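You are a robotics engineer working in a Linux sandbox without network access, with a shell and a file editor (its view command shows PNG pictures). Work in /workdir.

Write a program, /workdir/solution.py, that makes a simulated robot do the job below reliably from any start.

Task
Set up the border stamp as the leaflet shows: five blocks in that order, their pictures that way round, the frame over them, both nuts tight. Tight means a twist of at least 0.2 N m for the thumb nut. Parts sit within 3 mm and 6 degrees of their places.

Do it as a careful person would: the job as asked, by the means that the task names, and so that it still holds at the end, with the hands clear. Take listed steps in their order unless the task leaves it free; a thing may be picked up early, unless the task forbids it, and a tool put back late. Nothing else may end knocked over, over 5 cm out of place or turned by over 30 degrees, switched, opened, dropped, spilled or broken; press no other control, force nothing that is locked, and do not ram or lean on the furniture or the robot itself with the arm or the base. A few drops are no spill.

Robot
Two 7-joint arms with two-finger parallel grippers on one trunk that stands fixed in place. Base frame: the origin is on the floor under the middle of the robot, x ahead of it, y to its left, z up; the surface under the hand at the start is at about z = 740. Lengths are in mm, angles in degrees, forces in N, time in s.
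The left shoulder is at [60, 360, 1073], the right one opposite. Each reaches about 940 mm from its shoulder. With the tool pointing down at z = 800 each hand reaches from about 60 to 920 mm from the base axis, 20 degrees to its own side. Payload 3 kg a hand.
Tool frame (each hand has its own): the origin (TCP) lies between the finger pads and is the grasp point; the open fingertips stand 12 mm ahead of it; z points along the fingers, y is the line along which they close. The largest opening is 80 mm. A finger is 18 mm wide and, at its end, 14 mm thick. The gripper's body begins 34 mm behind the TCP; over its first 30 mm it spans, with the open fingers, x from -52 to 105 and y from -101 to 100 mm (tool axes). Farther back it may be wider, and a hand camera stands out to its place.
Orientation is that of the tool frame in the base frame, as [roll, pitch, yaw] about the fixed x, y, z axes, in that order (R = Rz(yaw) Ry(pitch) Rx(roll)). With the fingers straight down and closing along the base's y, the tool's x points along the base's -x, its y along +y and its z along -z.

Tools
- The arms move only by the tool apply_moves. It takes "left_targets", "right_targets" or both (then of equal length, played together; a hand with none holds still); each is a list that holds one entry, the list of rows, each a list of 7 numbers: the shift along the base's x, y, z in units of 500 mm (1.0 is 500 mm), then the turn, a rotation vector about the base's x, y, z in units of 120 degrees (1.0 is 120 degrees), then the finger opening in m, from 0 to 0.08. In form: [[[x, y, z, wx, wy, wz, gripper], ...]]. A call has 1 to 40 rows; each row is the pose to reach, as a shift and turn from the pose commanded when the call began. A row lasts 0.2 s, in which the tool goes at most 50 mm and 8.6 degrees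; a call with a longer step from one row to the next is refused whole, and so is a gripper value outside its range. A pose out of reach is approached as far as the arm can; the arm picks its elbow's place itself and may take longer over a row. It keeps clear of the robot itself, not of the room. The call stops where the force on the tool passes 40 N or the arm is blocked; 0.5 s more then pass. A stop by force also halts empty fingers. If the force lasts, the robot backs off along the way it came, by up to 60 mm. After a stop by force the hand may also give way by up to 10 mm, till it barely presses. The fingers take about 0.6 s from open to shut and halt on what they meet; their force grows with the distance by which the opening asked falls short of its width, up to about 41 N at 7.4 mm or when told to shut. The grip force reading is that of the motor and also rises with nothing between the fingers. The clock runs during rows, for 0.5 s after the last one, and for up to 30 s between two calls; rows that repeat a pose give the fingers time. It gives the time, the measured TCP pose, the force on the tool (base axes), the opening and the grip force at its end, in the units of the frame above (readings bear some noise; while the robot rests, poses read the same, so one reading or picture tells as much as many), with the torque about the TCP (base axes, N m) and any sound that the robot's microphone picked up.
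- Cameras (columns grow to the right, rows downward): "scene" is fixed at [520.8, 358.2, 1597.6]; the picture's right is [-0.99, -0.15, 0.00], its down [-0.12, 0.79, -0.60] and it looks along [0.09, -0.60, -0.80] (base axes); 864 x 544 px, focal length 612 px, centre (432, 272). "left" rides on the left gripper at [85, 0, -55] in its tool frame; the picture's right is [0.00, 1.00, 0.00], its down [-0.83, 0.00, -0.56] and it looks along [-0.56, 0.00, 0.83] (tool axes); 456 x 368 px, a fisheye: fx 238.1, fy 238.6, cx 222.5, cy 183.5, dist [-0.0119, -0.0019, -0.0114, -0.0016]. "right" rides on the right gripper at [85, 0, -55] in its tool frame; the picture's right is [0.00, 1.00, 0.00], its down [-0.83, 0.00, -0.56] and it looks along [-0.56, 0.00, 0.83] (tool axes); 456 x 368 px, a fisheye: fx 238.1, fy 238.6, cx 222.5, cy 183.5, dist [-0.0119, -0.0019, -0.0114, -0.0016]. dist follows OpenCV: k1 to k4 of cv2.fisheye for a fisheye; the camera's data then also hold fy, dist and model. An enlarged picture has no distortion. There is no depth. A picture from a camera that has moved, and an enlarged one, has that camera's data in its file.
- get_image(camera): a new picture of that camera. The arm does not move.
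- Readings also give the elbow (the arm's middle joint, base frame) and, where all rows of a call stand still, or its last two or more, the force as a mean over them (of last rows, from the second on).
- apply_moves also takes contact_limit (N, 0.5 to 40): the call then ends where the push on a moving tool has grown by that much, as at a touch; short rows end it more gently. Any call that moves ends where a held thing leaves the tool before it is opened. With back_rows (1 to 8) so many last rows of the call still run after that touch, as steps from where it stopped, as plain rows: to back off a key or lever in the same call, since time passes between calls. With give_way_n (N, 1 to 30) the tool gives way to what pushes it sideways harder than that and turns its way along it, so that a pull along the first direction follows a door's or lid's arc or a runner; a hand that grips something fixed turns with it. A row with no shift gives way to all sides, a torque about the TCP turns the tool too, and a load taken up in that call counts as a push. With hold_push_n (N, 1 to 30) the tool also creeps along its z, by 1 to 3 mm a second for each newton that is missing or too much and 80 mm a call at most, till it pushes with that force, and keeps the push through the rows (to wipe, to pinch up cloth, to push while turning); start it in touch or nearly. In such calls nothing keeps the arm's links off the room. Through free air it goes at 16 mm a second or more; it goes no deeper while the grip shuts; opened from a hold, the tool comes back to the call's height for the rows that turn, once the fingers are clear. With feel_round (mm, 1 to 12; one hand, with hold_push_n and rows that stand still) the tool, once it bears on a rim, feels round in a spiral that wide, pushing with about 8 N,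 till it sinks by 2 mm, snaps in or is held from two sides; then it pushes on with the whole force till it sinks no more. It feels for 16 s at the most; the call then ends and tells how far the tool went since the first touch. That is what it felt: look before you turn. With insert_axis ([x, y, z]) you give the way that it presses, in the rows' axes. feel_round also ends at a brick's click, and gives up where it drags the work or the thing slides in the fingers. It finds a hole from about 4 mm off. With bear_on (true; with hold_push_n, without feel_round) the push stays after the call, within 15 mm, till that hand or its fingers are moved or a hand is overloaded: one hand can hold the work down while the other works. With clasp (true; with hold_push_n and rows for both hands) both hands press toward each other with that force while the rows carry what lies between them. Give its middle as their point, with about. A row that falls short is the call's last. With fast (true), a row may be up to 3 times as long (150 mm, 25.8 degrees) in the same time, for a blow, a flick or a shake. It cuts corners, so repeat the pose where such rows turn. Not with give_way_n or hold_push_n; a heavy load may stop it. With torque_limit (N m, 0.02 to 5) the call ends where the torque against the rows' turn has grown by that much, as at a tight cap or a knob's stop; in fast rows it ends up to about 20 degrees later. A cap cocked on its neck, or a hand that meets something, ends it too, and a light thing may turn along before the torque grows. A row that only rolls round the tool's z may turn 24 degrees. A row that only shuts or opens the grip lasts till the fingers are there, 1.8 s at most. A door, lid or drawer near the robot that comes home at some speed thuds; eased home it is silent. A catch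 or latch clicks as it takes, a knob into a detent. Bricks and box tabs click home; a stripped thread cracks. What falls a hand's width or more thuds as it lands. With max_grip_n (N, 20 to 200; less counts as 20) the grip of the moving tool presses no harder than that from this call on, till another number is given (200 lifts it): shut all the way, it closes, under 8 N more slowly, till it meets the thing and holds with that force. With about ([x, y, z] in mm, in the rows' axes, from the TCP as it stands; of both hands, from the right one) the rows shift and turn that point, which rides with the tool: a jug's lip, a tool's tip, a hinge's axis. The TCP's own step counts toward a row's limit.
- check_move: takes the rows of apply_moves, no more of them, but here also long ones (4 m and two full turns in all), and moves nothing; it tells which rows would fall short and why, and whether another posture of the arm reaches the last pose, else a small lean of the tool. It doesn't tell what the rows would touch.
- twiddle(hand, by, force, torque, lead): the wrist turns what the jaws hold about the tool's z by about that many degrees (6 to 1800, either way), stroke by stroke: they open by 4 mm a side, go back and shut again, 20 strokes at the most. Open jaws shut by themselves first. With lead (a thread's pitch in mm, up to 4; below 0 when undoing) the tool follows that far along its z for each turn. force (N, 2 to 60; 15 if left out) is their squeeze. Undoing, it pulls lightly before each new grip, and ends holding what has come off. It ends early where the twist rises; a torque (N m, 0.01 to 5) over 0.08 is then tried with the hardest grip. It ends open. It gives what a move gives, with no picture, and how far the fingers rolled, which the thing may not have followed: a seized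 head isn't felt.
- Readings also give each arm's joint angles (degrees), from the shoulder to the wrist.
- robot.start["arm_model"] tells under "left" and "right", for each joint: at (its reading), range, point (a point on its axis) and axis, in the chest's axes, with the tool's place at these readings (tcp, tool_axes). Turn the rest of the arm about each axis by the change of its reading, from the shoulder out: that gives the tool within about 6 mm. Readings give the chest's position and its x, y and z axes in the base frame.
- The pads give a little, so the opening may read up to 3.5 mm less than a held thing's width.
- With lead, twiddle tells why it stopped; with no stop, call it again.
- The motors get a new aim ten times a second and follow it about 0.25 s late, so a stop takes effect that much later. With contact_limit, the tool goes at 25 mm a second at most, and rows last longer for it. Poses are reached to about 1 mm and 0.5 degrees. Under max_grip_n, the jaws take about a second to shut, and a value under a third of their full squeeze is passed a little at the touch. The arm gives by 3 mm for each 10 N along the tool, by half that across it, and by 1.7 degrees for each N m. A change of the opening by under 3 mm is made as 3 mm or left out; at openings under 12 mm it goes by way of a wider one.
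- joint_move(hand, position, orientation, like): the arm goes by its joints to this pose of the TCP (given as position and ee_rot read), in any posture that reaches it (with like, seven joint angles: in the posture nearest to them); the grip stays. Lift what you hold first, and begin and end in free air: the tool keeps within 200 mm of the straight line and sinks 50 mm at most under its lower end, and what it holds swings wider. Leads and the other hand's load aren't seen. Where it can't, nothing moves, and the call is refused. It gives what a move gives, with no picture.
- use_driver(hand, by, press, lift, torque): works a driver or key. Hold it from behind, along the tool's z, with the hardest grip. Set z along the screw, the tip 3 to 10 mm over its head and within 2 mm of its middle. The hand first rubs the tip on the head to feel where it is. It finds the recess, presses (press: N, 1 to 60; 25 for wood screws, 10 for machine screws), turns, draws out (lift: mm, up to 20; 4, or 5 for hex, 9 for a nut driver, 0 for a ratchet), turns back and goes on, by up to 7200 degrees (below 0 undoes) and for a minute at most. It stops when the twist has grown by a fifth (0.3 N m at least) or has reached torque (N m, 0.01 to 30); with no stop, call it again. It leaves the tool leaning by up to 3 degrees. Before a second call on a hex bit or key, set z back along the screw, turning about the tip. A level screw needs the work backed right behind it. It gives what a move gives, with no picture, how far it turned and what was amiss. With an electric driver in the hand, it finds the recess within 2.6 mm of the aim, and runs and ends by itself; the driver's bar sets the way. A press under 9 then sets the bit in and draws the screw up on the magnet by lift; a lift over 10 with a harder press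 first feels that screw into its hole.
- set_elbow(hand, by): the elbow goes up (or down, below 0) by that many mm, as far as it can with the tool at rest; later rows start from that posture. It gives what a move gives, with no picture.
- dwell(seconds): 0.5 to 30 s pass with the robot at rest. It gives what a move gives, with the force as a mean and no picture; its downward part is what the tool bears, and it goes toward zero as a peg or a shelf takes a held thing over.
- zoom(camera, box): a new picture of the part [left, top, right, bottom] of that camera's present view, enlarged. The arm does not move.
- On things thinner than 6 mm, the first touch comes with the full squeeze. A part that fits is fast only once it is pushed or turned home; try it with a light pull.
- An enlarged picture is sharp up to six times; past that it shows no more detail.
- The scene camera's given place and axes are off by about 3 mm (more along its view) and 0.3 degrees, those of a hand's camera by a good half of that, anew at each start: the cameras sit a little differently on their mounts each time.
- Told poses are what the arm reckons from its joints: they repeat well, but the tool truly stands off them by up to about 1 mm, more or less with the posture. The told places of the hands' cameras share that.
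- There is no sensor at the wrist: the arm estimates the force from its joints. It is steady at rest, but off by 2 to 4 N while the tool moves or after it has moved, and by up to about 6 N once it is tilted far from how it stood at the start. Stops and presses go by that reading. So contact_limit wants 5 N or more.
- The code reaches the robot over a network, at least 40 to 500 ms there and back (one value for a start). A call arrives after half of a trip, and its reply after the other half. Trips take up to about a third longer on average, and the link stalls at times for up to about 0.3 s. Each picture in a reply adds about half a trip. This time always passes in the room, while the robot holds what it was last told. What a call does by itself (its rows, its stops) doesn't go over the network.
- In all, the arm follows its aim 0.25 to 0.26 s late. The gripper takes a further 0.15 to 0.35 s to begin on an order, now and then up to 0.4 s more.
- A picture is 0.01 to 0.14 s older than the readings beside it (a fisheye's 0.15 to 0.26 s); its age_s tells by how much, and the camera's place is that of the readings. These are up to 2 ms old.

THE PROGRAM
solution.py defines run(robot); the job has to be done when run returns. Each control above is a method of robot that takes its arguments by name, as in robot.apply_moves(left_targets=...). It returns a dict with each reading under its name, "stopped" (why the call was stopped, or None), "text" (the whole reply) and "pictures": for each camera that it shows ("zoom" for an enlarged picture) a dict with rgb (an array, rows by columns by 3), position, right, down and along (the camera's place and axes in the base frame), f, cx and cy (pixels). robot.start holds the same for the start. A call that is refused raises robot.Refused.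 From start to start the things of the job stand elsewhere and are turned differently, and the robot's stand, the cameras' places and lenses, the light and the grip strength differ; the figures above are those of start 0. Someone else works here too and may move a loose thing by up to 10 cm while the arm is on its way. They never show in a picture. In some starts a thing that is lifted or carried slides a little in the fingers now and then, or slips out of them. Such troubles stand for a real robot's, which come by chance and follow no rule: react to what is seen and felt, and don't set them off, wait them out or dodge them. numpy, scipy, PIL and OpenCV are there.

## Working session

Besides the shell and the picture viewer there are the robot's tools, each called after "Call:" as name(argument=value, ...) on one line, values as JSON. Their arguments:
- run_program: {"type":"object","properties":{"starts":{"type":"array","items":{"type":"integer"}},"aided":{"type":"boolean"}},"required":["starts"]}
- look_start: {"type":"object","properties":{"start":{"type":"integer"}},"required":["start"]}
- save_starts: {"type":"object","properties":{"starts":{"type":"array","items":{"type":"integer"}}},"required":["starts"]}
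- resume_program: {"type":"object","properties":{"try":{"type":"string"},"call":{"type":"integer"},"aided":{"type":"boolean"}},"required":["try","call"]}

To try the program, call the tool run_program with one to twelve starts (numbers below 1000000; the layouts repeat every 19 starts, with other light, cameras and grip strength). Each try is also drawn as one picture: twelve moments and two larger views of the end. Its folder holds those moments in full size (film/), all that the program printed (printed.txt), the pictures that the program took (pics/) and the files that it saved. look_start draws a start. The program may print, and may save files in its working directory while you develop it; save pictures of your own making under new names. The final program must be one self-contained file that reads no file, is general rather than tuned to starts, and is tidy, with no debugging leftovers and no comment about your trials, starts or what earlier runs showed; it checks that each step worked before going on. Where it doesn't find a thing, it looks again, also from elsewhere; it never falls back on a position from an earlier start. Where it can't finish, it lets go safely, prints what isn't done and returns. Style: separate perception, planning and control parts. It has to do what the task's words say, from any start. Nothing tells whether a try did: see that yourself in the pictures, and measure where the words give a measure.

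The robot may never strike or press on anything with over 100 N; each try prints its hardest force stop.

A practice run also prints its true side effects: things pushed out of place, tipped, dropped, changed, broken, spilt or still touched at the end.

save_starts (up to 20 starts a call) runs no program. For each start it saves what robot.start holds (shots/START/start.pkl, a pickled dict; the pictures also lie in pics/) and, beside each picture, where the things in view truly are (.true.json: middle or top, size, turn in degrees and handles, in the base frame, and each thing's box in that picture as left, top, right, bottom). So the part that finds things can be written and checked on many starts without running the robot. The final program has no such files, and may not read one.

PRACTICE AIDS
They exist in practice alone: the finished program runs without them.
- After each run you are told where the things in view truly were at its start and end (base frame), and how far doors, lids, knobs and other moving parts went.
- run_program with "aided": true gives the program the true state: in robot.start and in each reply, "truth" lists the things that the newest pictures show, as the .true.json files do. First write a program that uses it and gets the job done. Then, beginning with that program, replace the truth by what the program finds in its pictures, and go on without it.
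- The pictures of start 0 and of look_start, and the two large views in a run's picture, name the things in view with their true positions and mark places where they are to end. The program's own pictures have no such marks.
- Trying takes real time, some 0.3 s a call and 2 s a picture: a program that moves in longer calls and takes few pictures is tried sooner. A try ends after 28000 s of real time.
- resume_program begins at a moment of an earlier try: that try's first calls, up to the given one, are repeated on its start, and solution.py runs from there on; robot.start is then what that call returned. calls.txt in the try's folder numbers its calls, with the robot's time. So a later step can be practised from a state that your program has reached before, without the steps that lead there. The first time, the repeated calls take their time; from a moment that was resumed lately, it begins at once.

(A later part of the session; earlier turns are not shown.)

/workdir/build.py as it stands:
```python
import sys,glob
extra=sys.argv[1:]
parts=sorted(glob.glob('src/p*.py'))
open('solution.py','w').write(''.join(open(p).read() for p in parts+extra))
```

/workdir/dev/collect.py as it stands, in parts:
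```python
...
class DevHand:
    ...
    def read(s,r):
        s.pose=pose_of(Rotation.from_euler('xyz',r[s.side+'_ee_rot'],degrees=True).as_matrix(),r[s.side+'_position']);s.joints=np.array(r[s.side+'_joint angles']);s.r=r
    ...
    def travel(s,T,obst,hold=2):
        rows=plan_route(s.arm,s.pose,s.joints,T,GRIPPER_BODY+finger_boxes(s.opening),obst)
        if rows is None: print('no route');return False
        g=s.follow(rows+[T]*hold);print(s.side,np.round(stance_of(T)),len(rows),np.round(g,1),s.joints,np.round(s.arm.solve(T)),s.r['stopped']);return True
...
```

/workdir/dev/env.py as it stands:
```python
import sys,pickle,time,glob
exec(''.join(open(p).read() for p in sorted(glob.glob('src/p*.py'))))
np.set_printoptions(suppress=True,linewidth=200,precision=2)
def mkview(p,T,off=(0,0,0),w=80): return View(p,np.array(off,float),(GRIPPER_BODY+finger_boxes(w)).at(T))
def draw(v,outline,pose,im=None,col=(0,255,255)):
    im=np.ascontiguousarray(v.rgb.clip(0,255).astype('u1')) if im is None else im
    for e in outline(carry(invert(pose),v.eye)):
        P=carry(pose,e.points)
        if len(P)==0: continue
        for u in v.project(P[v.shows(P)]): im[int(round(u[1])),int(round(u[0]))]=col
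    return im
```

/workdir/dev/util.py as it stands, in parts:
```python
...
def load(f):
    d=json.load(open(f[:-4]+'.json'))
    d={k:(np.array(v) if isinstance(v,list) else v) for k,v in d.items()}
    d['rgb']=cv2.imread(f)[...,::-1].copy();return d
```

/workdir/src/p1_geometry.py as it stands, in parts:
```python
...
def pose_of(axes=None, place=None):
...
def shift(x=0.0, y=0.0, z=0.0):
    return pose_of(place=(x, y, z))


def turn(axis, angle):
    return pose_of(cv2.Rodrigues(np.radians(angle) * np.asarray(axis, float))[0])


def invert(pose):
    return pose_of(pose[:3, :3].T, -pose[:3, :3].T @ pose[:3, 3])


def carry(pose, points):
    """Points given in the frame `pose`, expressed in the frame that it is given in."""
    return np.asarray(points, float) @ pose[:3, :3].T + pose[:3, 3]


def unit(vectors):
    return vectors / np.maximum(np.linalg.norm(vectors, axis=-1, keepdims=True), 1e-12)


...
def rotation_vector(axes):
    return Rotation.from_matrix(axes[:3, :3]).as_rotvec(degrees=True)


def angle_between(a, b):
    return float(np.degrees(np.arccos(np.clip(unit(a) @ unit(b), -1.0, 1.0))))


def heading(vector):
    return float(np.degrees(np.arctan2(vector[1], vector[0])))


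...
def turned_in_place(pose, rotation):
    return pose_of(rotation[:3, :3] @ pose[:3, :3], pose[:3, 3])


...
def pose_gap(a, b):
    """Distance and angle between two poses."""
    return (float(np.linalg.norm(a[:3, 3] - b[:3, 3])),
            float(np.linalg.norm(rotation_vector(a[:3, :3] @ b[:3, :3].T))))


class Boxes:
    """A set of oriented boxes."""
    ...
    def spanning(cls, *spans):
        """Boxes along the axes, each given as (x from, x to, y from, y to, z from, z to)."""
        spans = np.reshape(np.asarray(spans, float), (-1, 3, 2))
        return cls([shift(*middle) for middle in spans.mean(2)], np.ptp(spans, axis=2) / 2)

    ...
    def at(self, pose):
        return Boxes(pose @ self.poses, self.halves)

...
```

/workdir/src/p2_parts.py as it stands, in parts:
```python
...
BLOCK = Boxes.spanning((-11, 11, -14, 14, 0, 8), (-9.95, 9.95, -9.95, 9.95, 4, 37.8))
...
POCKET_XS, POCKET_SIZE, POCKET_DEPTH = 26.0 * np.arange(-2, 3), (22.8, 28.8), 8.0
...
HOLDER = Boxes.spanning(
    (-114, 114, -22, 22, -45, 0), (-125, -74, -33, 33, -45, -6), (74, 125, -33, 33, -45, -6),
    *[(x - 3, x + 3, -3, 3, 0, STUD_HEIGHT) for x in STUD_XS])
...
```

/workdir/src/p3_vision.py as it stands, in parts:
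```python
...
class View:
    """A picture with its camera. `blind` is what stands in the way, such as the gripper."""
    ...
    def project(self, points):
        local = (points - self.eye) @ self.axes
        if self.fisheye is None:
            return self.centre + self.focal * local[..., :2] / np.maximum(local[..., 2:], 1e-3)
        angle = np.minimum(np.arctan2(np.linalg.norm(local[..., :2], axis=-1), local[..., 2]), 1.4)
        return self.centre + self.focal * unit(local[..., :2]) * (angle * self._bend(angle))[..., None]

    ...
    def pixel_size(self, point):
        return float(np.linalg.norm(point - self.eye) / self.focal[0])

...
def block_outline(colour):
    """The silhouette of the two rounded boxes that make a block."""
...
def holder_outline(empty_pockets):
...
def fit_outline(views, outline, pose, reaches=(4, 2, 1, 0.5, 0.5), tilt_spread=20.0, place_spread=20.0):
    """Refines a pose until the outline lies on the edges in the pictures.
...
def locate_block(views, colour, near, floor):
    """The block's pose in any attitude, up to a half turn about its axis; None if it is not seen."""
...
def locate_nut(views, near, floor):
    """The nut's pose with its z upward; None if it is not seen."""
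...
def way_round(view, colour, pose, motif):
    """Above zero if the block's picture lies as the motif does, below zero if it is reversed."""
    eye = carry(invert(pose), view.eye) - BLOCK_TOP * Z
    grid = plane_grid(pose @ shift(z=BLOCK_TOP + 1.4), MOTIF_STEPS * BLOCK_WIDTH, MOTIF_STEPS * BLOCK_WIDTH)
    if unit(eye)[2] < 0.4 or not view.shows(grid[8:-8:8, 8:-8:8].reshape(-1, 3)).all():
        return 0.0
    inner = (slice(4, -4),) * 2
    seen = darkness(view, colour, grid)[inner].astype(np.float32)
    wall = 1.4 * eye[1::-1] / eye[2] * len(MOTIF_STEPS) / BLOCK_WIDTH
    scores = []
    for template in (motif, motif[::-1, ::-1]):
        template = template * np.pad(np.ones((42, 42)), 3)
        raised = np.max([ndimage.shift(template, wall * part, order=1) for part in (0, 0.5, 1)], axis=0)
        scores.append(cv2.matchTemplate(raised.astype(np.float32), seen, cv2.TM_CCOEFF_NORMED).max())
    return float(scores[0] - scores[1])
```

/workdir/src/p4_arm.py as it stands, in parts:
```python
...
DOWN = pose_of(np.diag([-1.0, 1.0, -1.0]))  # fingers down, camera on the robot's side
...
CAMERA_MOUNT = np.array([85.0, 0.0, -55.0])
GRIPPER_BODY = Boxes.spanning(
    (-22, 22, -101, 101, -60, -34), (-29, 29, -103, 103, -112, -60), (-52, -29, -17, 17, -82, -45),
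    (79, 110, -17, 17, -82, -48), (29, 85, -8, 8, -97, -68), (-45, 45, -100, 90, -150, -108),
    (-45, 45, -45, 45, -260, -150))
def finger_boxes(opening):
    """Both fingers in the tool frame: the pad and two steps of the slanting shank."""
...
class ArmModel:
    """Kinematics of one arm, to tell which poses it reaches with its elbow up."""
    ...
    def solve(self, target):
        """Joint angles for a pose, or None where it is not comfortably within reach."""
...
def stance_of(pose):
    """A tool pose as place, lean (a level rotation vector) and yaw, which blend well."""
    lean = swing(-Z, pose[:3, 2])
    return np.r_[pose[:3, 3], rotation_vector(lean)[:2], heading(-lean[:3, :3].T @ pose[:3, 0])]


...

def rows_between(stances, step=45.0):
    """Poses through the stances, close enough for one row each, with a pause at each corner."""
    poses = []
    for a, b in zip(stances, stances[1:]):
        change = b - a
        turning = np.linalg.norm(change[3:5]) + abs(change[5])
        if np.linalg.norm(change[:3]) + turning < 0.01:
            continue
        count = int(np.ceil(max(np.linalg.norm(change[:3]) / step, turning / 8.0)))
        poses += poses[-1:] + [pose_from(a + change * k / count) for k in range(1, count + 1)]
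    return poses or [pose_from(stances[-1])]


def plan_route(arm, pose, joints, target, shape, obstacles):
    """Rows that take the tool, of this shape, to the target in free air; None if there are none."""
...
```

View /workdir/start0/pics/000_scene.png

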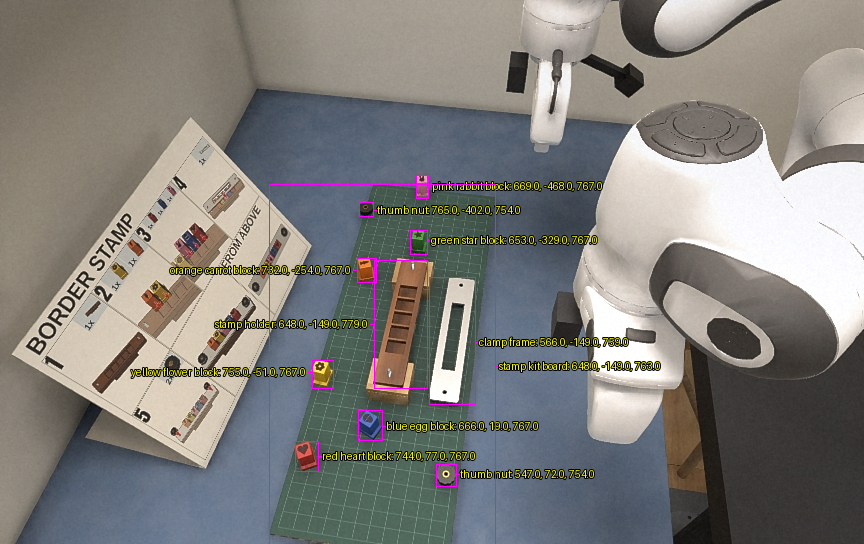

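```bash
cd /workdir && cat > dev/layouts.py <<'E'
import json,glob
for s in range(19):
    th={}
    for f in glob.glob(f'shots/{s}/pics/*.true.json'):
        for t in json.load(open(f))['things']:
            th[(t['name'],tuple(round(c/8) for c in t['centre']))]=t
    print(s,' | '.join(f"{t['name'][:3]} {t['centre'][0]:.0f},{t['centre'][1]:.0f}"+(f",{t['centre'][2]:.0f} t{t['tilt']:.0f}" if t.get('tilt') else '') for t in sorted(th.values(),key=lambda t:t['name']) if any(k in t['name'] for k in ('block','nut','frame','leaf')) and 'green' not in t['name']))
E
python3 dev/layouts.py; cat lib0.py | head -80; ls runs/009_start13 runs/009_start13/pics | head -40
```

```text
0 blu 666,19 | cla 566,-149 | ora 732,-254 | pin 669,-468 | red 744,77 | thu 547,72 | thu 765,-402 | yel 755,-51
1 blu 791,-160 | cla 616,-149 | ora 837,-269 | pin 779,-362 | red 806,105 | thu 642,101 | thu 572,-422,751 t42 | yel 752,126
2 blu 810,-28 | cla 616,-149 | ora 787,-337 | pin 776,-227 | red 743,21 | thu 611,154 | thu 833,-253 | yel 799,-181
3 blu 717,212,751 t92 | cla 616,-149 | ora 794,-333 | pin 759,-409 | red 789,23 | thu 675,81 | thu 587,-339 | yel 769,-206
4 blu 746,-87 | cla 566,-199 | ora 712,-325 | pin 544,-439 | red 809,-148,751 t92 | thu 578,8 | thu 597,-442 | yel 715,120
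5 blu 709,76 | cla 566,-149 | ora 539,-430 | pin 605,-342 | red 707,-147 | thu 702,-261 | thu 512,-309 | yel 756,13
6 blu 729,57 | cla 616,-199 | ora 785,-435 | pin 712,-430 | red 772,-14 | thu 597,-16 | thu 652,-515 | yel 791,-110
7 blu 787,-58 | cla 566,-149 | ora 739,-386 | pin 586,-405 | red 681,200,763 t16 | thu 555,145 | thu 704,-306 | yel 630,42
8 blu 788,-131 | cla 566,-149 | ora 734,-272 | pin 611,-384 | red 668,146 | thu 577,147 | thu 715,-356 | yel 658,53
9 blu 711,-13 | cla 566,-149 | ora 583,-463 | pin 508,-118 | red 717,113 | sta 929,-216 | thu 554,64 | thu 533,-294 | yel 728,-198
10 blu 850,32,751 t92 | cla 616,-149 | ora 741,-418 | pin 762,-236 | red 752,-178 | thu 646,130 | thu 701,-488,748 t11 | yel 798,-183
11 blu 718,-180 | cla 566,-149 | ora 661,-469 | pin 709,-295 | red 757,-5 | thu 600,4 | thu 543,-438 | yel 794,-211
12 blu 728,-155 | cla 566,-249 | ora 745,-323 | pin 488,-394,752 t98 | red 712,-40 | thu 617,-56 | thu 606,-402 | yel 785,0
13 blu 725,137 | cla 616,-149 | ora 789,-282 | pin 753,-435 | red 768,210,751 t92 | thu 653,10 | thu 837,-304 | yel 814,-85
14 blu 740,-103 | cla 566,-149 | ora 618,-471 | pin 643,-390 | red 807,130,752 t98 | thu 597,114 | thu 529,-362 | yel 654,198
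15 blu 726,-63 | cla 566,-199 | ora 598,-414 | pin 779,-458,764 t20 | red 657,94 | thu 616,-41 | thu 706,-525 | yel 813,-148,752 t98
16 blu 768,117 | cla 616,-199 | ora 845,-271,761 t64 | pin 748,-400 | red 800,-99 | thu 633,10 | thu 775,-310 | yel 691,106
17 blu 743,84 | cla 616,-149 | ora 761,-349 | pin 656,-412 | red 754,-110 | thu 636,57 | thu 746,-255 | yel 850,-148,751 t92
18 blu 852,86,751 t92 | cla 616,-149 | ora 834,-226,763 t20 | pin 765,-257 | red 786,-146 | thu 607,7 | thu 659,-372 | yel 836,-103
import numpy as np, time
from scipy.spatial.transform import Rotation as Rot
DOWN=np.array([[-1.,0,0],[0,1,0],[0,0,-1]])
def Rz(a): return Rot.from_euler('z',a,degrees=True).as_matrix()
def Ry(a): return Rot.from_euler('y',a,degrees=True).as_matrix()
def Rx(a): return Rot.from_euler('x',a,degrees=True).as_matrix()
class Arm:
    def __init__(s,robot,h):
        s.r=robot;s.h=h;s.sync(robot.start);s.g=0.08
    def sync(s,rep):
        s.p=np.array(rep[s.h+'_position'],float);s.R=Rot.from_euler('xyz',rep[s.h+'_ee_rot'],degrees=True).as_matrix()
    def go(s,p=None,R=None,g=None,step=45,hold=0,**kw):
        p=s.p if p is None else np.array(p,float);R=s.R if R is None else R
        if g is not None:s.g=g/1000
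        d=p-s.p;w=Rot.from_matrix(R@s.R.T).as_rotvec(degrees=True)
        n=int(max(1,np.ceil(np.linalg.norm(d)/step),np.ceil(np.linalg.norm(w)/8)))
        rows=[[*(d*k/n/500),*(w*k/n/120),s.g] for k in range(1,n+1)]
        rows+= [rows[-1]]*hold
        rows=[[float(x) for x in r] for r in rows]
        t=time.time()
        rep=s.r.apply_moves(**{s.h+'_targets':[rows]},**kw)
        s.p=p;s.R=R
        print('go',s.h,np.round(p,1),'->',rep[s.h+'_position'],rep[s.h+'_ee_rot'],'F',rep[s.h+'_wrist_force'],'w',rep[s.h+'_width'],rep[s.h+'_finger_force'],'stop',rep['stopped'],'t',rep['time_s'],list(rep.get('pictures',{})),round(time.time()-t,1))
        s.sync(rep)
        return rep
def proj(c,P):
    d=np.array(P,float)-c['position'];x,y,z=d@c['right'],d@c['down'],d@c['along']
    if c.get('model')=='fisheye':
        r=np.hypot(x,y);th=np.arctan2(r,z);k=c['dist'];td=th*(1+k[0]*th**2+k[1]*th**4+k[2]*th**6+k[3]*th**8)
        return np.array([c['cx']+c['f']*td*x/r,c['cy']+c['fy']*td*y/r])
    return np.array([c['cx']+c['f']*x/z,c['cy']+c['f']*y/z])
def zoomat(robot,cam,c,P,half):
    u=proj(c,P);t=time.time()
    H,W=c['rgb'].shape[:2];u=np.clip(u,half,[W-half,H-half])
    r=robot.zoom(camera=cam,box=[int(u[0]-half),int(u[1]-half),int(u[0]+half),int(u[1]+half)])
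    z=r['pictures']['zoom']
    return z
CAM=np.array([85,0,-55.])
def look(robot,A,P,yaw,elev,dist,half,tilt=0):
    """camera sees P from azimuth yaw (camera on the -x side for yaw 0), elevation elev"""
    R=Rz(yaw)@Ry(tilt)@DOWN
    d=Rz(yaw)@np.array([-np.cos(np.radians(elev)),0,np.sin(np.radians(elev))])*dist
    p=np.array(P)+d-R@CAM
    A.go(p,R,hold=4)
    c=robot.get_image(camera=A.h)['pictures'][A.h]
    return zoomat(robot,A.h,c,P,half)
runs/009_start13:
calls.txt
film
film.png
pics
printed.txt
solution.py

runs/009_start13/pics:
000_left.json
000_left.png
000_right.json
000_right.png
000_scene.json
000_scene.png
005_right.json
005_right.png
006_zoom.json
006_zoom.png
008_right.json
008_right.png
009_zoom.json
009_zoom.png
012_right.json
012_right.png
013_zoom.json
013_zoom.png
015_right.json
015_right.png
016_zoom.json
016_zoom.png
019_right.json
019_right.png
020_zoom.json
020_zoom.png
022_right.json
022_right.png
023_zoom.json
023_zoom.png
025_right.json
```

```bash
cd /workdir && cat > dev/t_close.py <<'E'
exec(open('dev/env.py').read())
offs=pickle.load(open('dev/offs.pkl','rb'))
ims=[]
for f in sorted(glob.glob('runs/01[01]_*/log.pkl'))[int(sys.argv[1]):int(sys.argv[2])]:
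    log,th=pickle.load(open(f,'rb'));print('==',f)
    groups={}
    for t,h,p,T in log:
        if isinstance(t,dict): groups.setdefault((t['name'],tuple(t['centre'])),[t,h]).append(mkview(p,T,offs[f] if h=='right' else (0,0,0)))
    for (name,c),(t,h,*V) in groups.items():
        t0=time.time();c=np.array(c);near=c+np.random.normal(0,4,3)
        if 'block' in name:
            col=name.split()[0];fit=locate_block(V,col,near,740);out=block_outline(col);mid=(0,0,19.6)
        else:
            fit=locate_nut(V,near,740);out=nut_outline;mid=(0,0,7)
        if fit is None: print(name,h[0],'NONE');ims.append(V[0].rgb.astype('u1'));continue
        P=fit.pose
        print(f"{name[:6]:6} {h[0]}{len(V)} d",np.round(carry(P,mid)-c,1),f"yaw {(heading(P[:3,0])-t['yaw']+90)%180-90:.1f} tilt {angle_between(P[:3,2],Z):.1f}/{t['tilt']} sup {fit.support:.2f} {time.time()-t0:.1f}s")
        ims.append(draw(V[0],out,P))
ims=[cv2.resize(i,(228,228),interpolation=cv2.INTER_AREA) for i in ims]
ims+=[ims[0]*0]*(-len(ims)%8)
cv2.imwrite('tmp_close.png',np.vstack([np.hstack(ims[k:k+8]) for k in range(0,len(ims),8)])[...,::-1])
E
python3 dev/t_close.py 0 4
```

```text
== runs/010_start1/log.pkl
thumb  r2 d [-0.7 -0.4 -1.4] yaw 31.6 tilt 47.0/42 sup 0.73 0.6s
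pink r r1 d [-1.1 -0.8 -0.7] yaw 0.4 tilt 0.0/0 sup 1.00 0.3s
green  r1 d [-0.6 -0.7 -2.2] yaw 0.2 tilt 0.8/0 sup 0.98 0.3s
orange r1 d [-0.2 -0.9 -1.1] yaw 0.6 tilt 0.4/0 sup 0.89 0.3s
blue e r1 d [-0.2 -0.5 -1.4] yaw -0.0 tilt 0.4/0 sup 0.99 0.3s
thumb  r1 d [-1.2 -1.2 -0.8] yaw -1.0 tilt 3.5/0 sup 0.79 0.3s
red he r1 d [-0.5 -0.5 -1.9] yaw -0.1 tilt 0.6/0 sup 0.98 0.3s
yellow r1 d [-0.5  0.  -1.8] yaw 0.4 tilt 0.5/0 sup 1.00 0.3s
== runs/010_start14/log.pkl
orange r1 d [ 0.5  0.1 -1.4] yaw -0.5 tilt 0.2/0 sup 1.00 0.4s
pink r r1 d [ 0.6  0.5 -1.4] yaw -0.3 tilt 0.2/0 sup 1.00 0.3s
thumb  r1 d [ 0.6  0.4 -1.5] yaw 43.0 tilt 3.5/0 sup 0.87 0.3s
green  r1 d [ 0.9  0.2 -1.8] yaw 0.0 tilt 0.5/0 sup 0.99 0.3s
blue e r1 d [ 1.   0.1 -2.7] yaw -0.7 tilt 0.2/0 sup 1.00 0.3s
thumb  r1 d [ 1.1  0.  -2. ] yaw -41.0 tilt 1.7/0 sup 0.87 0.3s
red he r1 d [ 1.1  0.5 -0.9] yaw -0.1 tilt 97.9/98 sup 1.00 0.4s
yellow r1 d [ 1.4 -0.1 -2.4] yaw -0.0 tilt 0.8/0 sup 1.00 0.3s
== runs/010_start15/log.pkl
thumb  r1 d [ 1.4  0.3 -3. ] yaw -16.0 tilt 1.8/0 sup 0.85 0.4s
pink r r2 d [ 0.1 -1.4 -1.7] yaw 0.1 tilt 20.6/20 sup 1.00 1.3s
orange r1 d [ 0.3 -0.6 -1.4] yaw 0.1 tilt 0.3/0 sup 1.00 0.3s
green  r1 d [ 0.8 -0.5 -1.3] yaw -0.2 tilt 0.3/0 sup 1.00 0.3s
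yellow r2 d [ 0.2 -1.  -1. ] yaw -0.5 tilt 98.4/98 sup 1.00 1.2s
blue egg block r NONE
thumb  r1 d [ 0.5  0.2 -2.2] yaw 79.4 tilt 2.5/0 sup 0.86 0.3s
red he r1 d [ 0.1 -0.6 -1. ] yaw -0.7 tilt 0.3/0 sup 1.00 0.3s
== runs/010_start16/log.pkl
pink r r1 d [-0.9  0.  -1.2] yaw -0.1 tilt 0.4/0 sup 1.00 0.3s
green  r1 d [ 0.1  0.1 -2.4] yaw 0.5 tilt 1.8/0 sup 0.98 0.3s
thumb  r1 d [ 11.3  -2.1 -14.1] yaw 66.9 tilt 30.3/0 sup 0.75 0.3s
orange r2 d [-1.  -0.5 -0.8] yaw 0.3 tilt 64.4/64 sup 0.85 1.2s
red he r1 d [-0.8 -0.1 -1.4] yaw 0.6 tilt 0.3/0 sup 1.00 0.3s
thumb  r1 d [ 1.2 -2.3 -5.2] yaw -71.0 tilt 3.5/0 sup 0.74 0.3s
yellow r1 d [-0.7 -0.3 -1.3] yaw 0.4 tilt 0.2/0 sup 1.00 0.3s
blue e r1 d [ 0.2  0.8 -1.6] yaw 0.2 tilt 0.5/0 sup 0.97 0.3s
```

View /workdir/tmp_close.png

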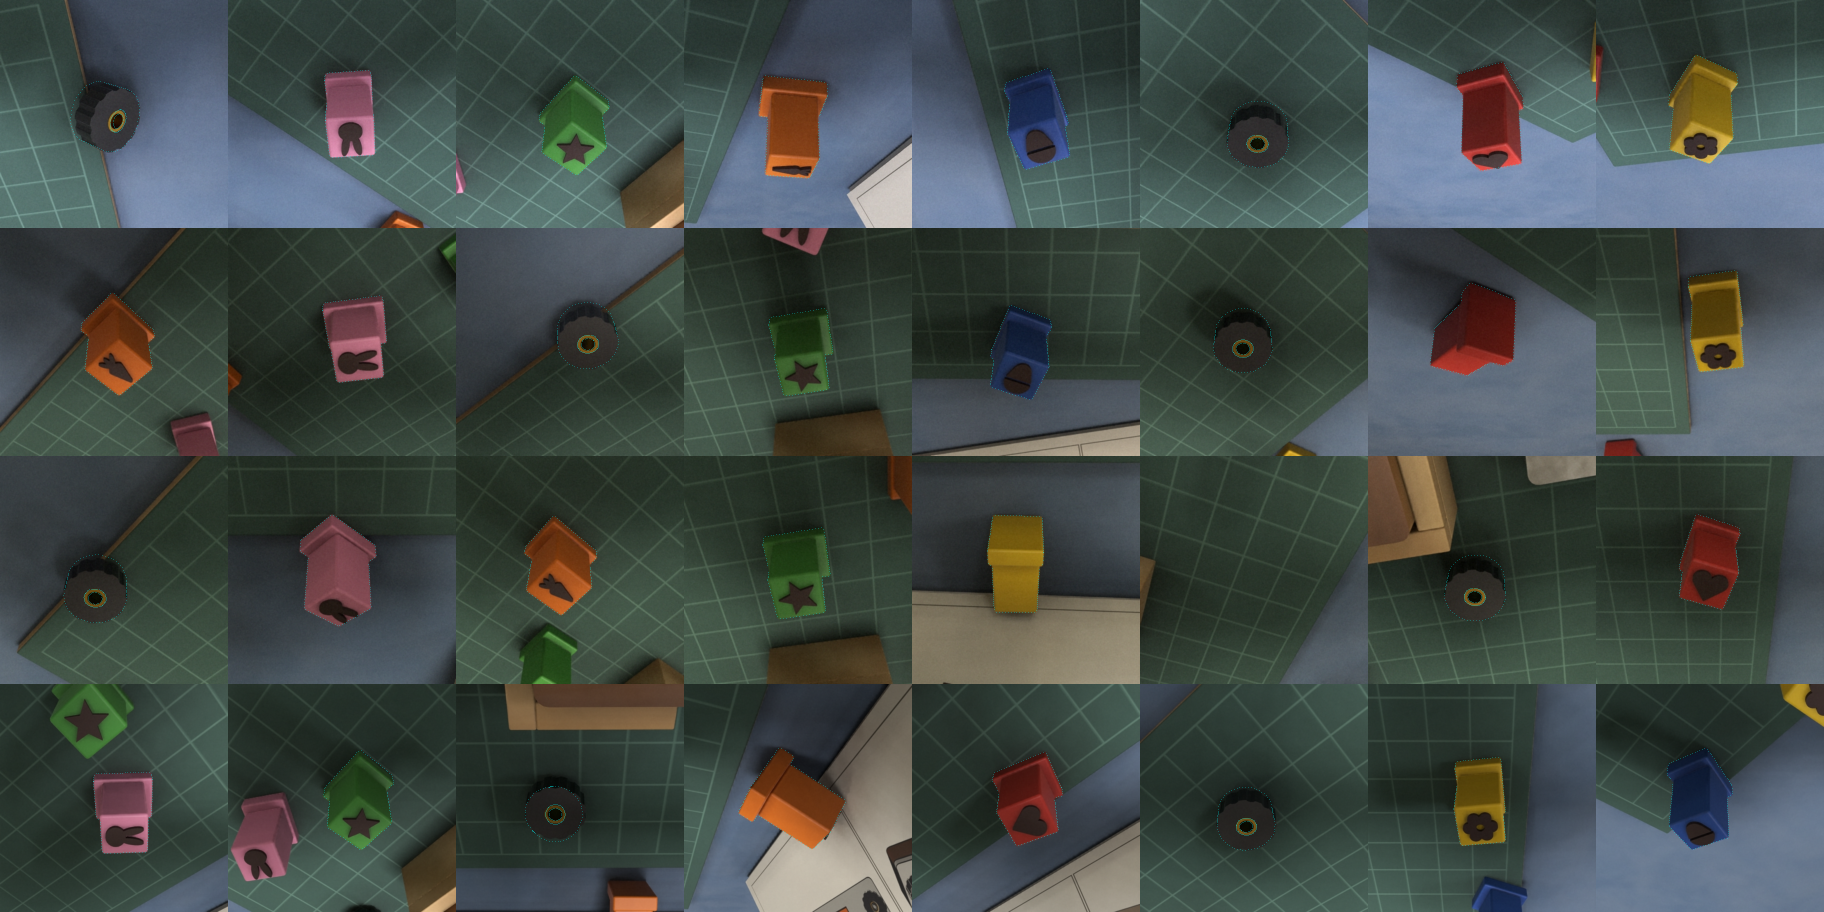

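```bash
cd /workdir && python3 dev/t_close.py 4 10 | grep -v "sup 1.00\|sup 0.9[5-9]"
```

```text
== runs/011_start22/log.pkl
thumb  r1 d [ 3.   1.2 -4.7] yaw 55.6 tilt 3.3/0 sup 0.87 0.3s
thumb  r1 d [ 0.9  4.2 -4.8] yaw -33.2 tilt 1.4/0 sup 0.84 0.3s
blue e r2 d [ 0.   1.1 -0.7] yaw 58.8 tilt 91.6/92 sup 0.88 1.2s
== runs/011_start26/log.pkl
thumb  r1 d [ 3.7 -1.3 -7.4] yaw 41.8 tilt 13.0/0 sup 0.76 0.3s
thumb  r1 d [ 5.   5.8 -8.5] yaw 16.9 tilt 28.3/0 sup 0.78 0.3s
red he r2 d [-0.7  0.6 -1.5] yaw -0.9 tilt 17.3/16 sup 0.80 1.3s
== runs/011_start29/log.pkl
thumb  r2 d [ 0.1  0.9 -1.9] yaw -1.6 tilt 11.9/11 sup 0.80 0.5s
blue e r2 d [ 0.6 -0.2 -1.5] yaw -1.0 tilt 91.8/92 sup 0.93 1.3s
thumb  r1 d [ 12.2  -0.3 -14.5] yaw -45.0 tilt 30.3/0 sup 0.72 0.3s
== runs/011_start31/log.pkl
thumb  r1 d [ 0.1 -2.3 -3.1] yaw 9.0 tilt 0.7/0 sup 0.90 0.3s
thumb  r1 d [ 0.4 -3.2 -4.5] yaw -38.0 tilt 0.8/0 sup 0.84 0.3s
== runs/011_start36/log.pkl
thumb  r1 d [-0.3  1.5 -3.5] yaw -1.5 tilt 3.7/0 sup 0.69 0.3s
thumb  r1 d [-0.3  3.2 -6.1] yaw -29.0 tilt 2.6/0 sup 0.80 0.4s
== runs/011_start37/log.pkl
thumb  r1 d [ 2.7  2.9 -6.8] yaw -77.0 tilt 3.7/0 sup 0.82 0.3s
orange r2 d [-0.7  0.4 -0.7] yaw 0.1 tilt 20.3/20 sup 0.93 1.3s
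thumb  r1 d [ 1.   1.8 -4.7] yaw -57.0 tilt 2.1/0 sup 0.83 0.3s
blue e l2 d [-0.1  0.8 -0. ] yaw -43.3 tilt 91.7/92 sup 0.86 1.4s
```

View /workdir/tmp_close.png

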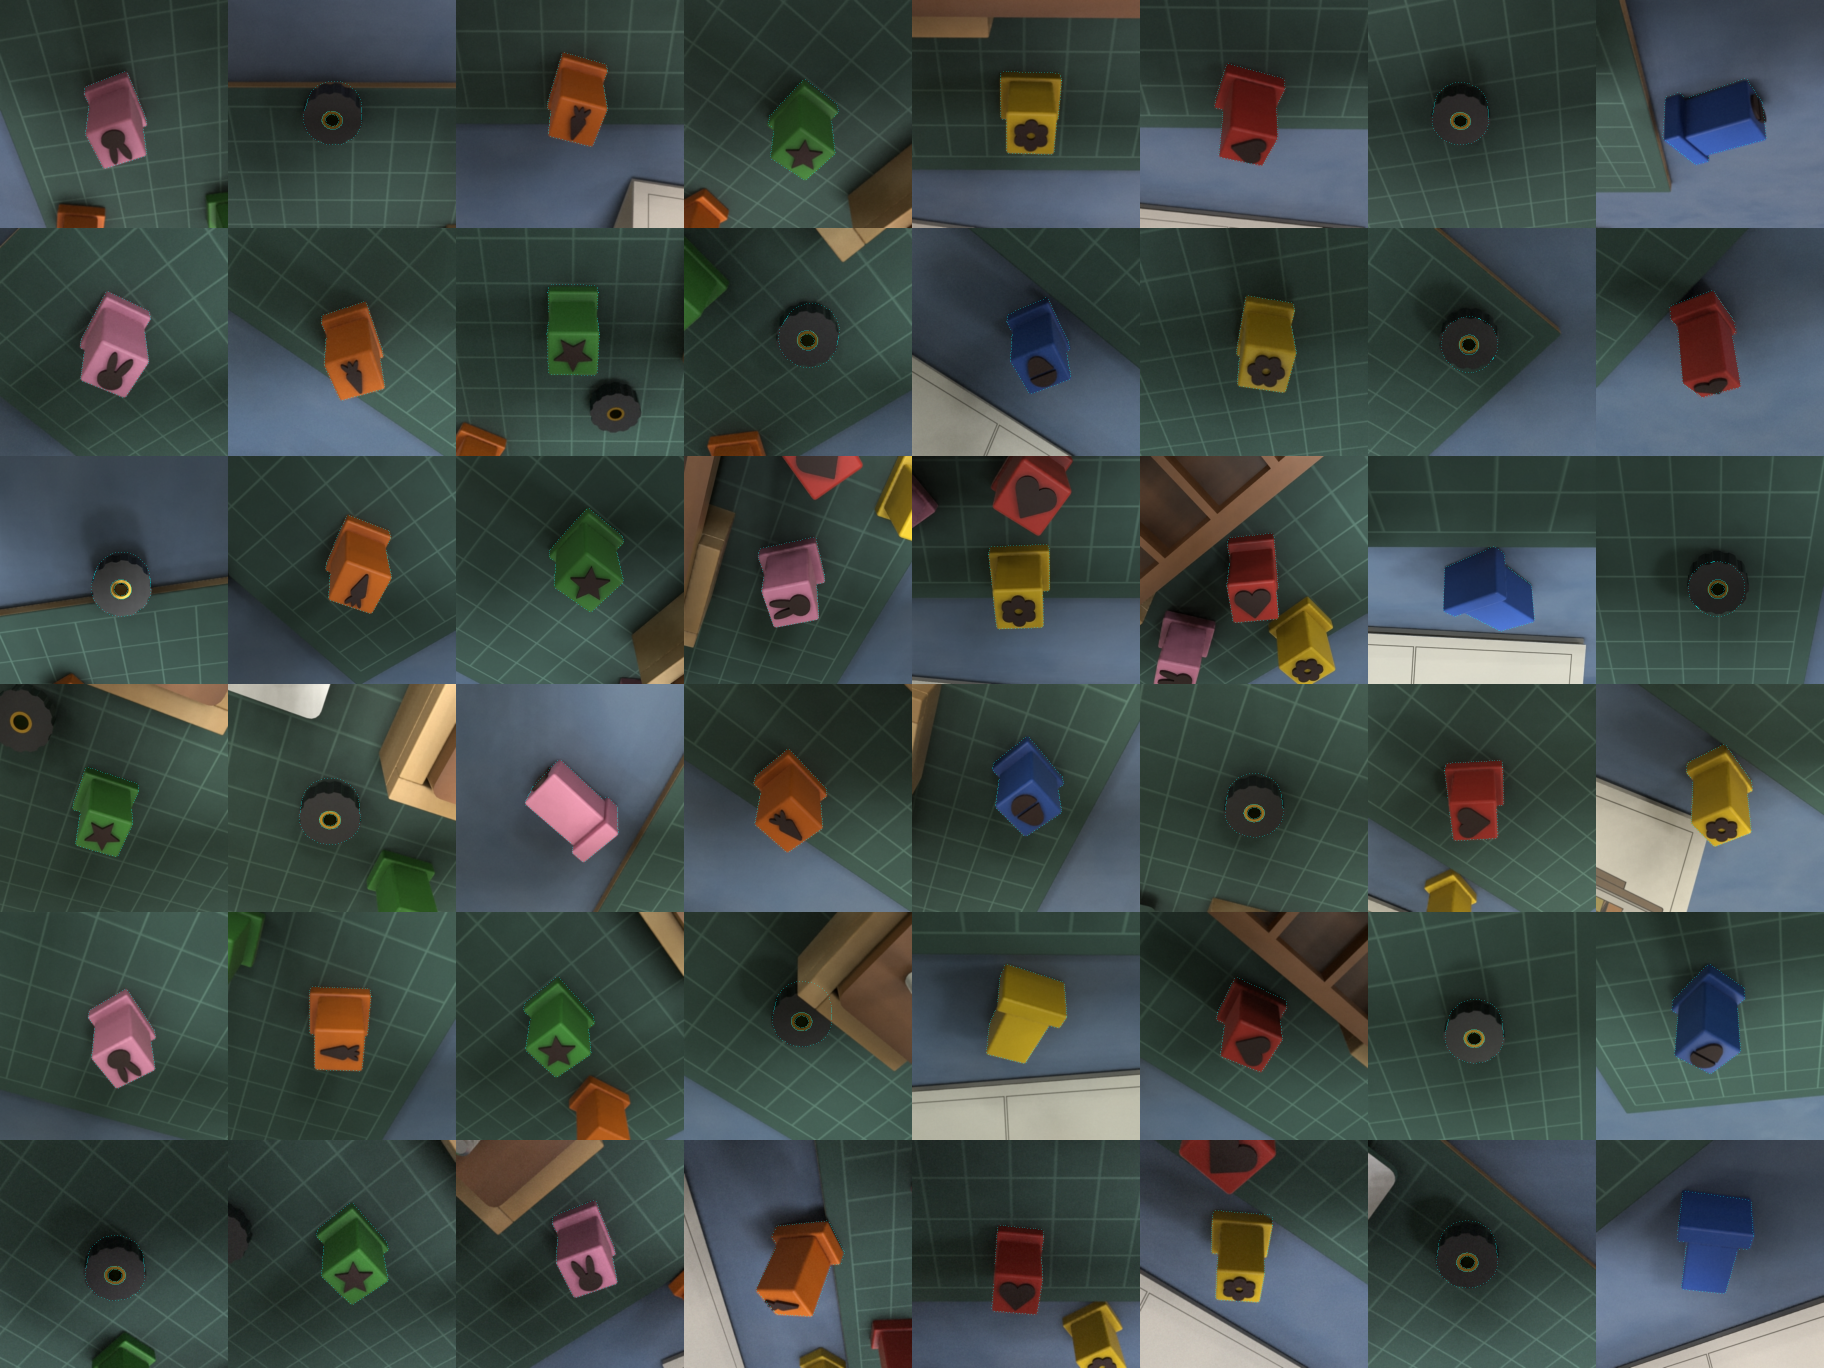

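```bash
cd /workdir
cat > src/p6_control.py <<'E'


# ======================================================================================
# Control: one hand and its camera
# ======================================================================================

class Hand:
    """Moves one arm, works its gripper and takes its pictures."""

    def __init__(self, robot, side):
        self.robot, self.side = robot, side
        self.arm = ArmModel(robot.start, side)
        self.opening = 80.0
        self.camera_offset = np.zeros(3)
        self._note(robot.start)
        self._first_view, self._first_pose = View(robot.start["pictures"][side]), self.pose

    def _note(self, reply):
        def reading(name):
            return np.array(reply[f"{self.side}_{name}"], float)

        axes = Rotation.from_euler("xyz", reading("ee_rot"), degrees=True).as_matrix()
        self.pose = pose_of(axes, reading("position"))
        self.joints, self.width = reading("joint angles"), float(reading("width"))
        self.force, self.moment = reading("wrist_force"), reading("moment")
        self.stopped = reply.get("stopped")
        return reply

    def shape(self):
        return GRIPPER_BODY + finger_boxes(self.width)

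    def follow(self, poses, **options):
        """Runs through the poses, one a row; tells whether nothing stopped it."""
        for k in range(0, len(poses), 20):
            rows = [[*((pose[:3, 3] - self.pose[:3, 3]) / 500).tolist(),
                     *(rotation_vector(pose[:3, :3] @ self.pose[:3, :3].T) / 120).tolist(),
                     self.opening / 1000] for pose in poses[k:k + 20]]
            self._note(self.robot.apply_moves(**{f"{self.side}_targets": [rows]}, **options))
            if self.stopped:
                return False
        return True

    def glide(self, target, step=20.0, rest=2, **options):
        """Goes straight to a pose close by."""
        return self.follow(straight_rows(self.pose, target, step) + [target] * rest, **options)

    def settle(self, target):
        """Takes out what is left of the way to a pose in free air."""
        for _ in range(3):
            distance, angle = pose_gap(self.pose, target)
            if distance < 0.2 and angle < 0.15:
                break
            self.glide(target)

    def set_opening(self, opening):
        self.opening = float(opening)
        self.follow([self.pose] * 3)

    def look(self, blind=Boxes()):
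        reply = self._note(self.robot.get_image(camera=self.side))
        return View(reply["pictures"][self.side], self.camera_offset, self.shape().at(self.pose) + blind)

    def zoom(self, point, field, blind=Boxes()):
        """An enlarged picture of a field this wide round a point."""
        lens = self._first_view
        point = carry(self._first_pose @ invert(self.pose), point)
        half = float(np.clip(field / 2 / lens.pixel_size(point), 30, lens.size.min() / 2 - 1))
        middle = np.clip(lens.project(point), half, lens.size - half)
        box = [int(edge) for edge in np.r_[middle - half, middle + half]]
        reply = self._note(self.robot.zoom(camera=self.side, box=box))
        return View(reply["pictures"]["zoom"], self.camera_offset, self.shape().at(self.pose) + blind)
E
python3 - <<'E'
s=open('/workdir/src/p4_arm.py').read()
s=s.replace('''def rows_between(stances''','''def straight_rows(first, last, step):
    """Poses on the straight way between two that lie close together, one for each row."""
    spin = rotation_vector(last[:3, :3] @ first[:3, :3].T)
    way, angle = last[:3, 3] - first[:3, 3], np.linalg.norm(spin)
    count = int(np.ceil(max(np.linalg.norm(way) / step, angle / 6.0, 1.0)))
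    return [shift(*way * part) @ turned_in_place(first, turn(unit(spin), angle * part))
            for part in np.arange(1, count + 1) / count]


def rows_between(stances''')
open('/workdir/src/p4_arm.py','w').write(s)
E
cat > dev/base.py <<'E'


import pickle,sys,time
np.set_printoptions(suppress=True,linewidth=200,precision=2)
class Spy:
    """robot wrapper: logs calls, keeps truth"""
    def __init__(s,r):
        s.r=r;s.start=r.start;s.Refused=r.Refused;s.truth={};s.n=0;s.note(r.start);s.pics=[]
    def note(s,rep):
        seen={}
        for t in rep.get('truth',[]) or []: seen.setdefault(t['name'],[]).append(t)
        for k,v in seen.items():
            s.truth[k]=v+[o for o in s.truth.get(k,[]) if 'nut' in k and len(v)<2 and all(np.linalg.norm(np.array(o['centre'])-n['centre'])>15 for n in v)][:1]
    def __getattr__(s,name):
        f=getattr(s.r,name)
        def call(**kw):
            rep=f(**kw);s.n+=1;s.note(rep);s.last=rep
            if rep.get('stopped'): print(f'   [{s.n} {name}] stopped:',rep['stopped'])
            return rep
        return call
def st(h,tag=''):
    print(f'[{h.robot.n}] {tag}',stance_of(h.pose),'w',h.width,'F',h.force,'M',h.moment,'t',h.robot.last['time_s'])
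E
cat > dev/exp1.py <<'E'
def run(robot):
    sys.stdout=open('out.txt','w',buffering=1)
    robot=Spy(robot);R,L=Hand(robot,'right'),Hand(robot,'left')
    T=lambda n:[v for k,v in robot.truth.items() if k.startswith(n)][0][0]
    kx,ky,_=T('clamp')['centre'];kx+=82
    holder=shift(kx,ky,792)@turn(Z,-90)
    obst=Boxes.spanning((0,1200,-900,900,600,790))+HOLDER.at(holder)+Boxes.spanning((-65,65,-12,12,0,32)).at(holder)
    def travel(h,target,held=Boxes()):
        rows=plan_route(h.arm,h.pose,h.joints,target,h.shape()+held,obst)
        if rows is None:
            print('no route',h.arm.solve(target));rows=rows_between([stance_of(h.pose),stance_of(target)])
        h.follow(rows+[target]*2)
    def viewpose(P,az,dist,off=25,tilt=0):
        Rm=turn(Z,az)@turn(Y,tilt)@DOWN
        d=Rm[:3,:3]@np.array([-np.sin(np.radians(off)),0,np.cos(np.radians(off))])
        return pose_of(Rm[:3,:3],np.array(P)-d*dist-Rm[:3,:3]@CAMERA_MOUNT)
    travel(L,shift(380,400,1050)@DOWN)
    V=[]
    for az in (-60,0,150,90):
        travel(R,viewpose(holder[:3,3],az,170));V.append(R.zoom(holder[:3,3],240))
    fits=[fit_outline([v],holder_outline(range(5)),holder,(6,4,2,1,.5,.5),1) for v in V]
    A=np.vstack([np.c_[np.eye(3),-v.axes] for v in V]+[[0,0,1,0,0,0]]);b=np.r_[np.concatenate([x.pose[:3,3] for x in fits]),792]
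    x=np.linalg.lstsq(A,b,rcond=None)[0];R.camera_offset=x[3:];print('calib',x,np.abs(A@x-b).max())
    holder=pose_of(fits[-1].pose[:3,:3],x[:3])
    # frame to the table
    g=shift(kx-82,ky,757+12.5)@turn(Z,90)@DOWN
    R.opening=60;travel(R,shift(z=80)@g);R.glide(shift(z=15)@g);R.settle(shift(z=15)@g);R.zoom(g[:3,3],200);R.glide(g,contact_limit=8);st(R,'at frame')
    R.set_opening(0);st(R,'gripped');R.glide(shift(z=25)@g);st(R,'lifted');R.zoom(R.pose[:3,3],220)
    p=shift(-75,0,-17)@g;R.glide(shift(z=42)@p);R.glide(shift(z=4)@p);R.glide(shift(z=-3)@p,step=1,rest=0,contact_limit=5);st(R,'laid')
    R.set_opening(60);R.glide(shift(z=120)@p);R.look();print(T('clamp'))
    for k,col in enumerate(['orange','yellow','pink','blue','red']):
        t=T(col);c=np.array(t['centre']);B=shift(c[0],c[1],c[2]-19.6)@turn(Z,t['yaw'])
        G=shift(z=27)@turn(Z,180)@DOWN
        if R.arm.solve(B@G) is None or R.arm.solve(shift(z=45)@B@G) is None: G=shift(z=27)@DOWN;print('reversed')
        if R.arm.solve(B@G) is None: print('unreachable')
        R.opening=36;travel(R,shift(z=48)@B@G);R.settle(shift(z=48)@B@G)
        f=fit_outline([R.zoom(c,90)],block_outline(col),B);print(col,'seen',f.pose[:3,3]-B[:3,3],f.support)
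        B=shift(*f.pose[:2,3],B[2,3])@turn(Z,heading(f.pose[:3,0]))
        R.settle(shift(z=30)@B@G);R.glide(B@G,step=5,contact_limit=8);st(R,'at block');held=invert(R.pose)@B
        R.set_opening(0);st(R,'gripped');R.glide(shift(z=100)@B@G,step=30)
        goal=holder@shift(POCKET_XS[k],0,-8)
        if G[0,0]<0: goal=goal@turn(Z,180)
        hover=shift(z=8+12)@goal@invert(held)
        travel(R,shift(z=50)@hover,BLOCK.at(held));R.glide(hover);R.settle(hover)
        v=R.zoom(carry(R.pose@held,(0,0,8)),90);f=fit_outline([v],block_outline(col),R.pose@held,(3,2,1,.5,.5))
        h2=invert(R.pose)@f.pose;print(' in hand',h2[:3,3]-held[:3,3],rotation_vector(h2@invert(held)),f.support)
        v=R.zoom(carry(goal,(25,0,8)),150,BLOCK.at(f.pose));fh=fit_outline([v],holder_outline(range(k,5)),holder,(2,1,.5,.5),0.2,2)
        print(' holder',fh.pose[:3,3]-holder[:3,3],rotation_vector(fh.pose@invert(holder)),fh.support)
        goal=fh.pose@invert(holder)@goal;tgt=goal@invert(h2)
        R.glide(shift(z=11)@tgt);R.settle(shift(z=11)@tgt);R.zoom(carry(goal,(0,0,12)),70)
        R.glide(shift(z=-3)@tgt,step=2,rest=0,contact_limit=8);st(R,'in');print(' off',R.pose[:3,3]-tgt[:3,3])
        R.set_opening(32);R.glide(shift(z=60)@tgt);R.zoom(carry(goal,(0,0,20)),90);print(T(col)['centre'],T(col)['yaw'],T(col)['tilt'],T('stamp holder')['centre'])
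        R.glide(shift(z=100)@tgt)
    st(R,'end')
E
python3 build.py dev/base.py dev/exp1.py && python3 -c "import solution"
```

```text
(no output)
```

Call:
run_program(starts=[0], aided=true)

```text
start 0: the program crashed; ended at 5 s after 3 calls; force stops 0; side effects: none; picture: runs/012_start0/film.png
truly, at the start (base frame, mm): orange carrot block middle [732.0, -254.0, 767.0], turned -67.0 degrees; yellow flower block middle [755.0, -51.0, 767.0], turned 174.0 degrees; pink rabbit block middle [669.0, -468.0, 767.0], turned -167.0 degrees; blue egg block middle [666.0, 19.0, 767.0], turned 66.0 degrees; red heart block middle [744.0, 77.0, 767.0], turned -151.0 degrees; clamp frame middle [566.0, -149.0, 759.0], turned -90.0 degrees; thumb nut middle [547.0, 72.0, 754.0], turned -133.0 degrees; thumb nut middle [765.0, -402.0, 754.0], turned 77.0 degrees; green star block middle [653.0, -329.0, 767.0], turned -90.0 degrees; stamp holder middle [648.0, -149.0, 779.0], turned -90.0 degrees; stamp kit board middle [648.0, -149.0, 763.0], turned -90.0 degrees
truly, at the end (base frame, mm): orange carrot block middle [732.0, -254.0, 767.0], turned -67.0 degrees; yellow flower block middle [755.0, -51.0, 767.0], turned 174.0 degrees; pink rabbit block middle [669.0, -468.0, 767.0], turned -167.0 degrees; blue egg block middle [666.0, 19.0, 767.0], turned 66.0 degrees; red heart block middle [744.0, 77.0, 767.0], turned -151.0 degrees; clamp frame middle [566.0, -149.0, 759.0], turned -90.0 degrees; thumb nut middle [547.0, 72.0, 754.0], turned -133.0 degrees; thumb nut middle [765.0, -402.0, 754.0], turned 77.0 degrees; stamp holder middle [648.0, -149.0, 779.0], turned -90.0 degrees; stamp kit board middle [648.0, -149.0, 763.0],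 turned -90.0 degrees; green star block middle [653.0, -329.0, 767.0], turned -90.0 degrees; stamp leaflet middle [961.0, -107.0, 873.0], turned -95.0 degrees
Traceback (most recent call last):
  File "solution.py", line 998, in run
    travel(R,viewpose(holder[:3,3],az,170));V.append(R.zoom(holder[:3,3],240))
                                                     ~~~~~~^^^^^^^^^^^^^^^^^^
  File "solution.py", line 955, in zoom
    reply = self._note(self.robot.zoom(camera=self.side, box=box))
  File "solution.py", line 907, in _note
    axes = Rotation.from_euler("xyz", reading("ee_rot"), degrees=True).as_matrix()
                                      ~~~~~~~^^^^^^^^^^
  File "solution.py", line 905, in reading
    return np.array(reply[f"{self.side}_{name}"], float)
                    ~~~~~^^^^^^^^^^^^^^^^^^^^^^^
KeyError: 'right_ee_rot'
```

```bash
cd /workdir && python3 - <<'E'
s=open('src/p6_control.py').read()
s=s.replace("reply = self._note(self.robot.get_image(camera=self.side))","reply = self.robot.get_image(camera=self.side)")
s=s.replace("reply = self._note(self.robot.zoom(camera=self.side, box=box))","reply = self.robot.zoom(camera=self.side, box=box)")
open('src/p6_control.py','w').write(s)
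s=open('dev/base.py').read()
s=s.replace("s.note(rep);s.last=rep","s.note(rep)\n            if 'time_s' in rep: s.last=rep")
open('dev/base.py','w').write(s)
E
python3 build.py dev/base.py dev/exp1.py && python3 -c "import solution"
```

```text
(no output)
```

Call:
run_program(starts=[0], aided=true)

```text
start 0: the program ran to its end; ended at 214 s after 168 calls; force stops 0; side effects: none; picture: runs/013_start0/film.png
truly, at the start (base frame, mm): orange carrot block middle [732.0, -254.0, 767.0], turned -67.0 degrees; yellow flower block middle [755.0, -51.0, 767.0], turned 174.0 degrees; pink rabbit block middle [669.0, -468.0, 767.0], turned -167.0 degrees; blue egg block middle [666.0, 19.0, 767.0], turned 66.0 degrees; red heart block middle [744.0, 77.0, 767.0], turned -151.0 degrees; clamp frame middle [566.0, -149.0, 759.0], turned -90.0 degrees; thumb nut middle [547.0, 72.0, 754.0], turned -133.0 degrees; thumb nut middle [765.0, -402.0, 754.0], turned 77.0 degrees; green star block middle [653.0, -329.0, 767.0], turned -90.0 degrees; stamp holder middle [648.0, -149.0, 779.0], turned -90.0 degrees; stamp kit board middle [648.0, -149.0, 763.0], turned -90.0 degrees
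truly, at the end (base frame, mm): orange carrot block middle [692.0, -127.0, 758.0], turned -77.0 degrees; yellow flower block middle [656.0, -123.0, 808.0], turned -90.0 degrees; pink rabbit block middle [656.0, -149.0, 808.0], turned -90.0 degrees; blue egg block middle [706.0, -205.0, 758.0], turned 117.0 degrees; red heart block middle [750.0, 77.0, 767.0], turned -152.0 degrees; clamp frame middle [491.0, -149.0, 743.0], turned -90.0 degrees; thumb nut middle [553.0, 72.0, 754.0], turned -133.0 degrees; thumb nut middle [770.0, -402.0, 754.0], turned 77.0 degrees; stamp holder middle [654.0, -149.0, 779.0], turned -90.0 degrees; stamp kit board middle [654.0, -149.0, 763.0], turned -90.0 degrees; green star block middle [659.0, -329.0, 767.0], turned -90.0 degrees; stamp leaflet middle [961.0, -107.0, 873.0], turned -95.0 degrees
```

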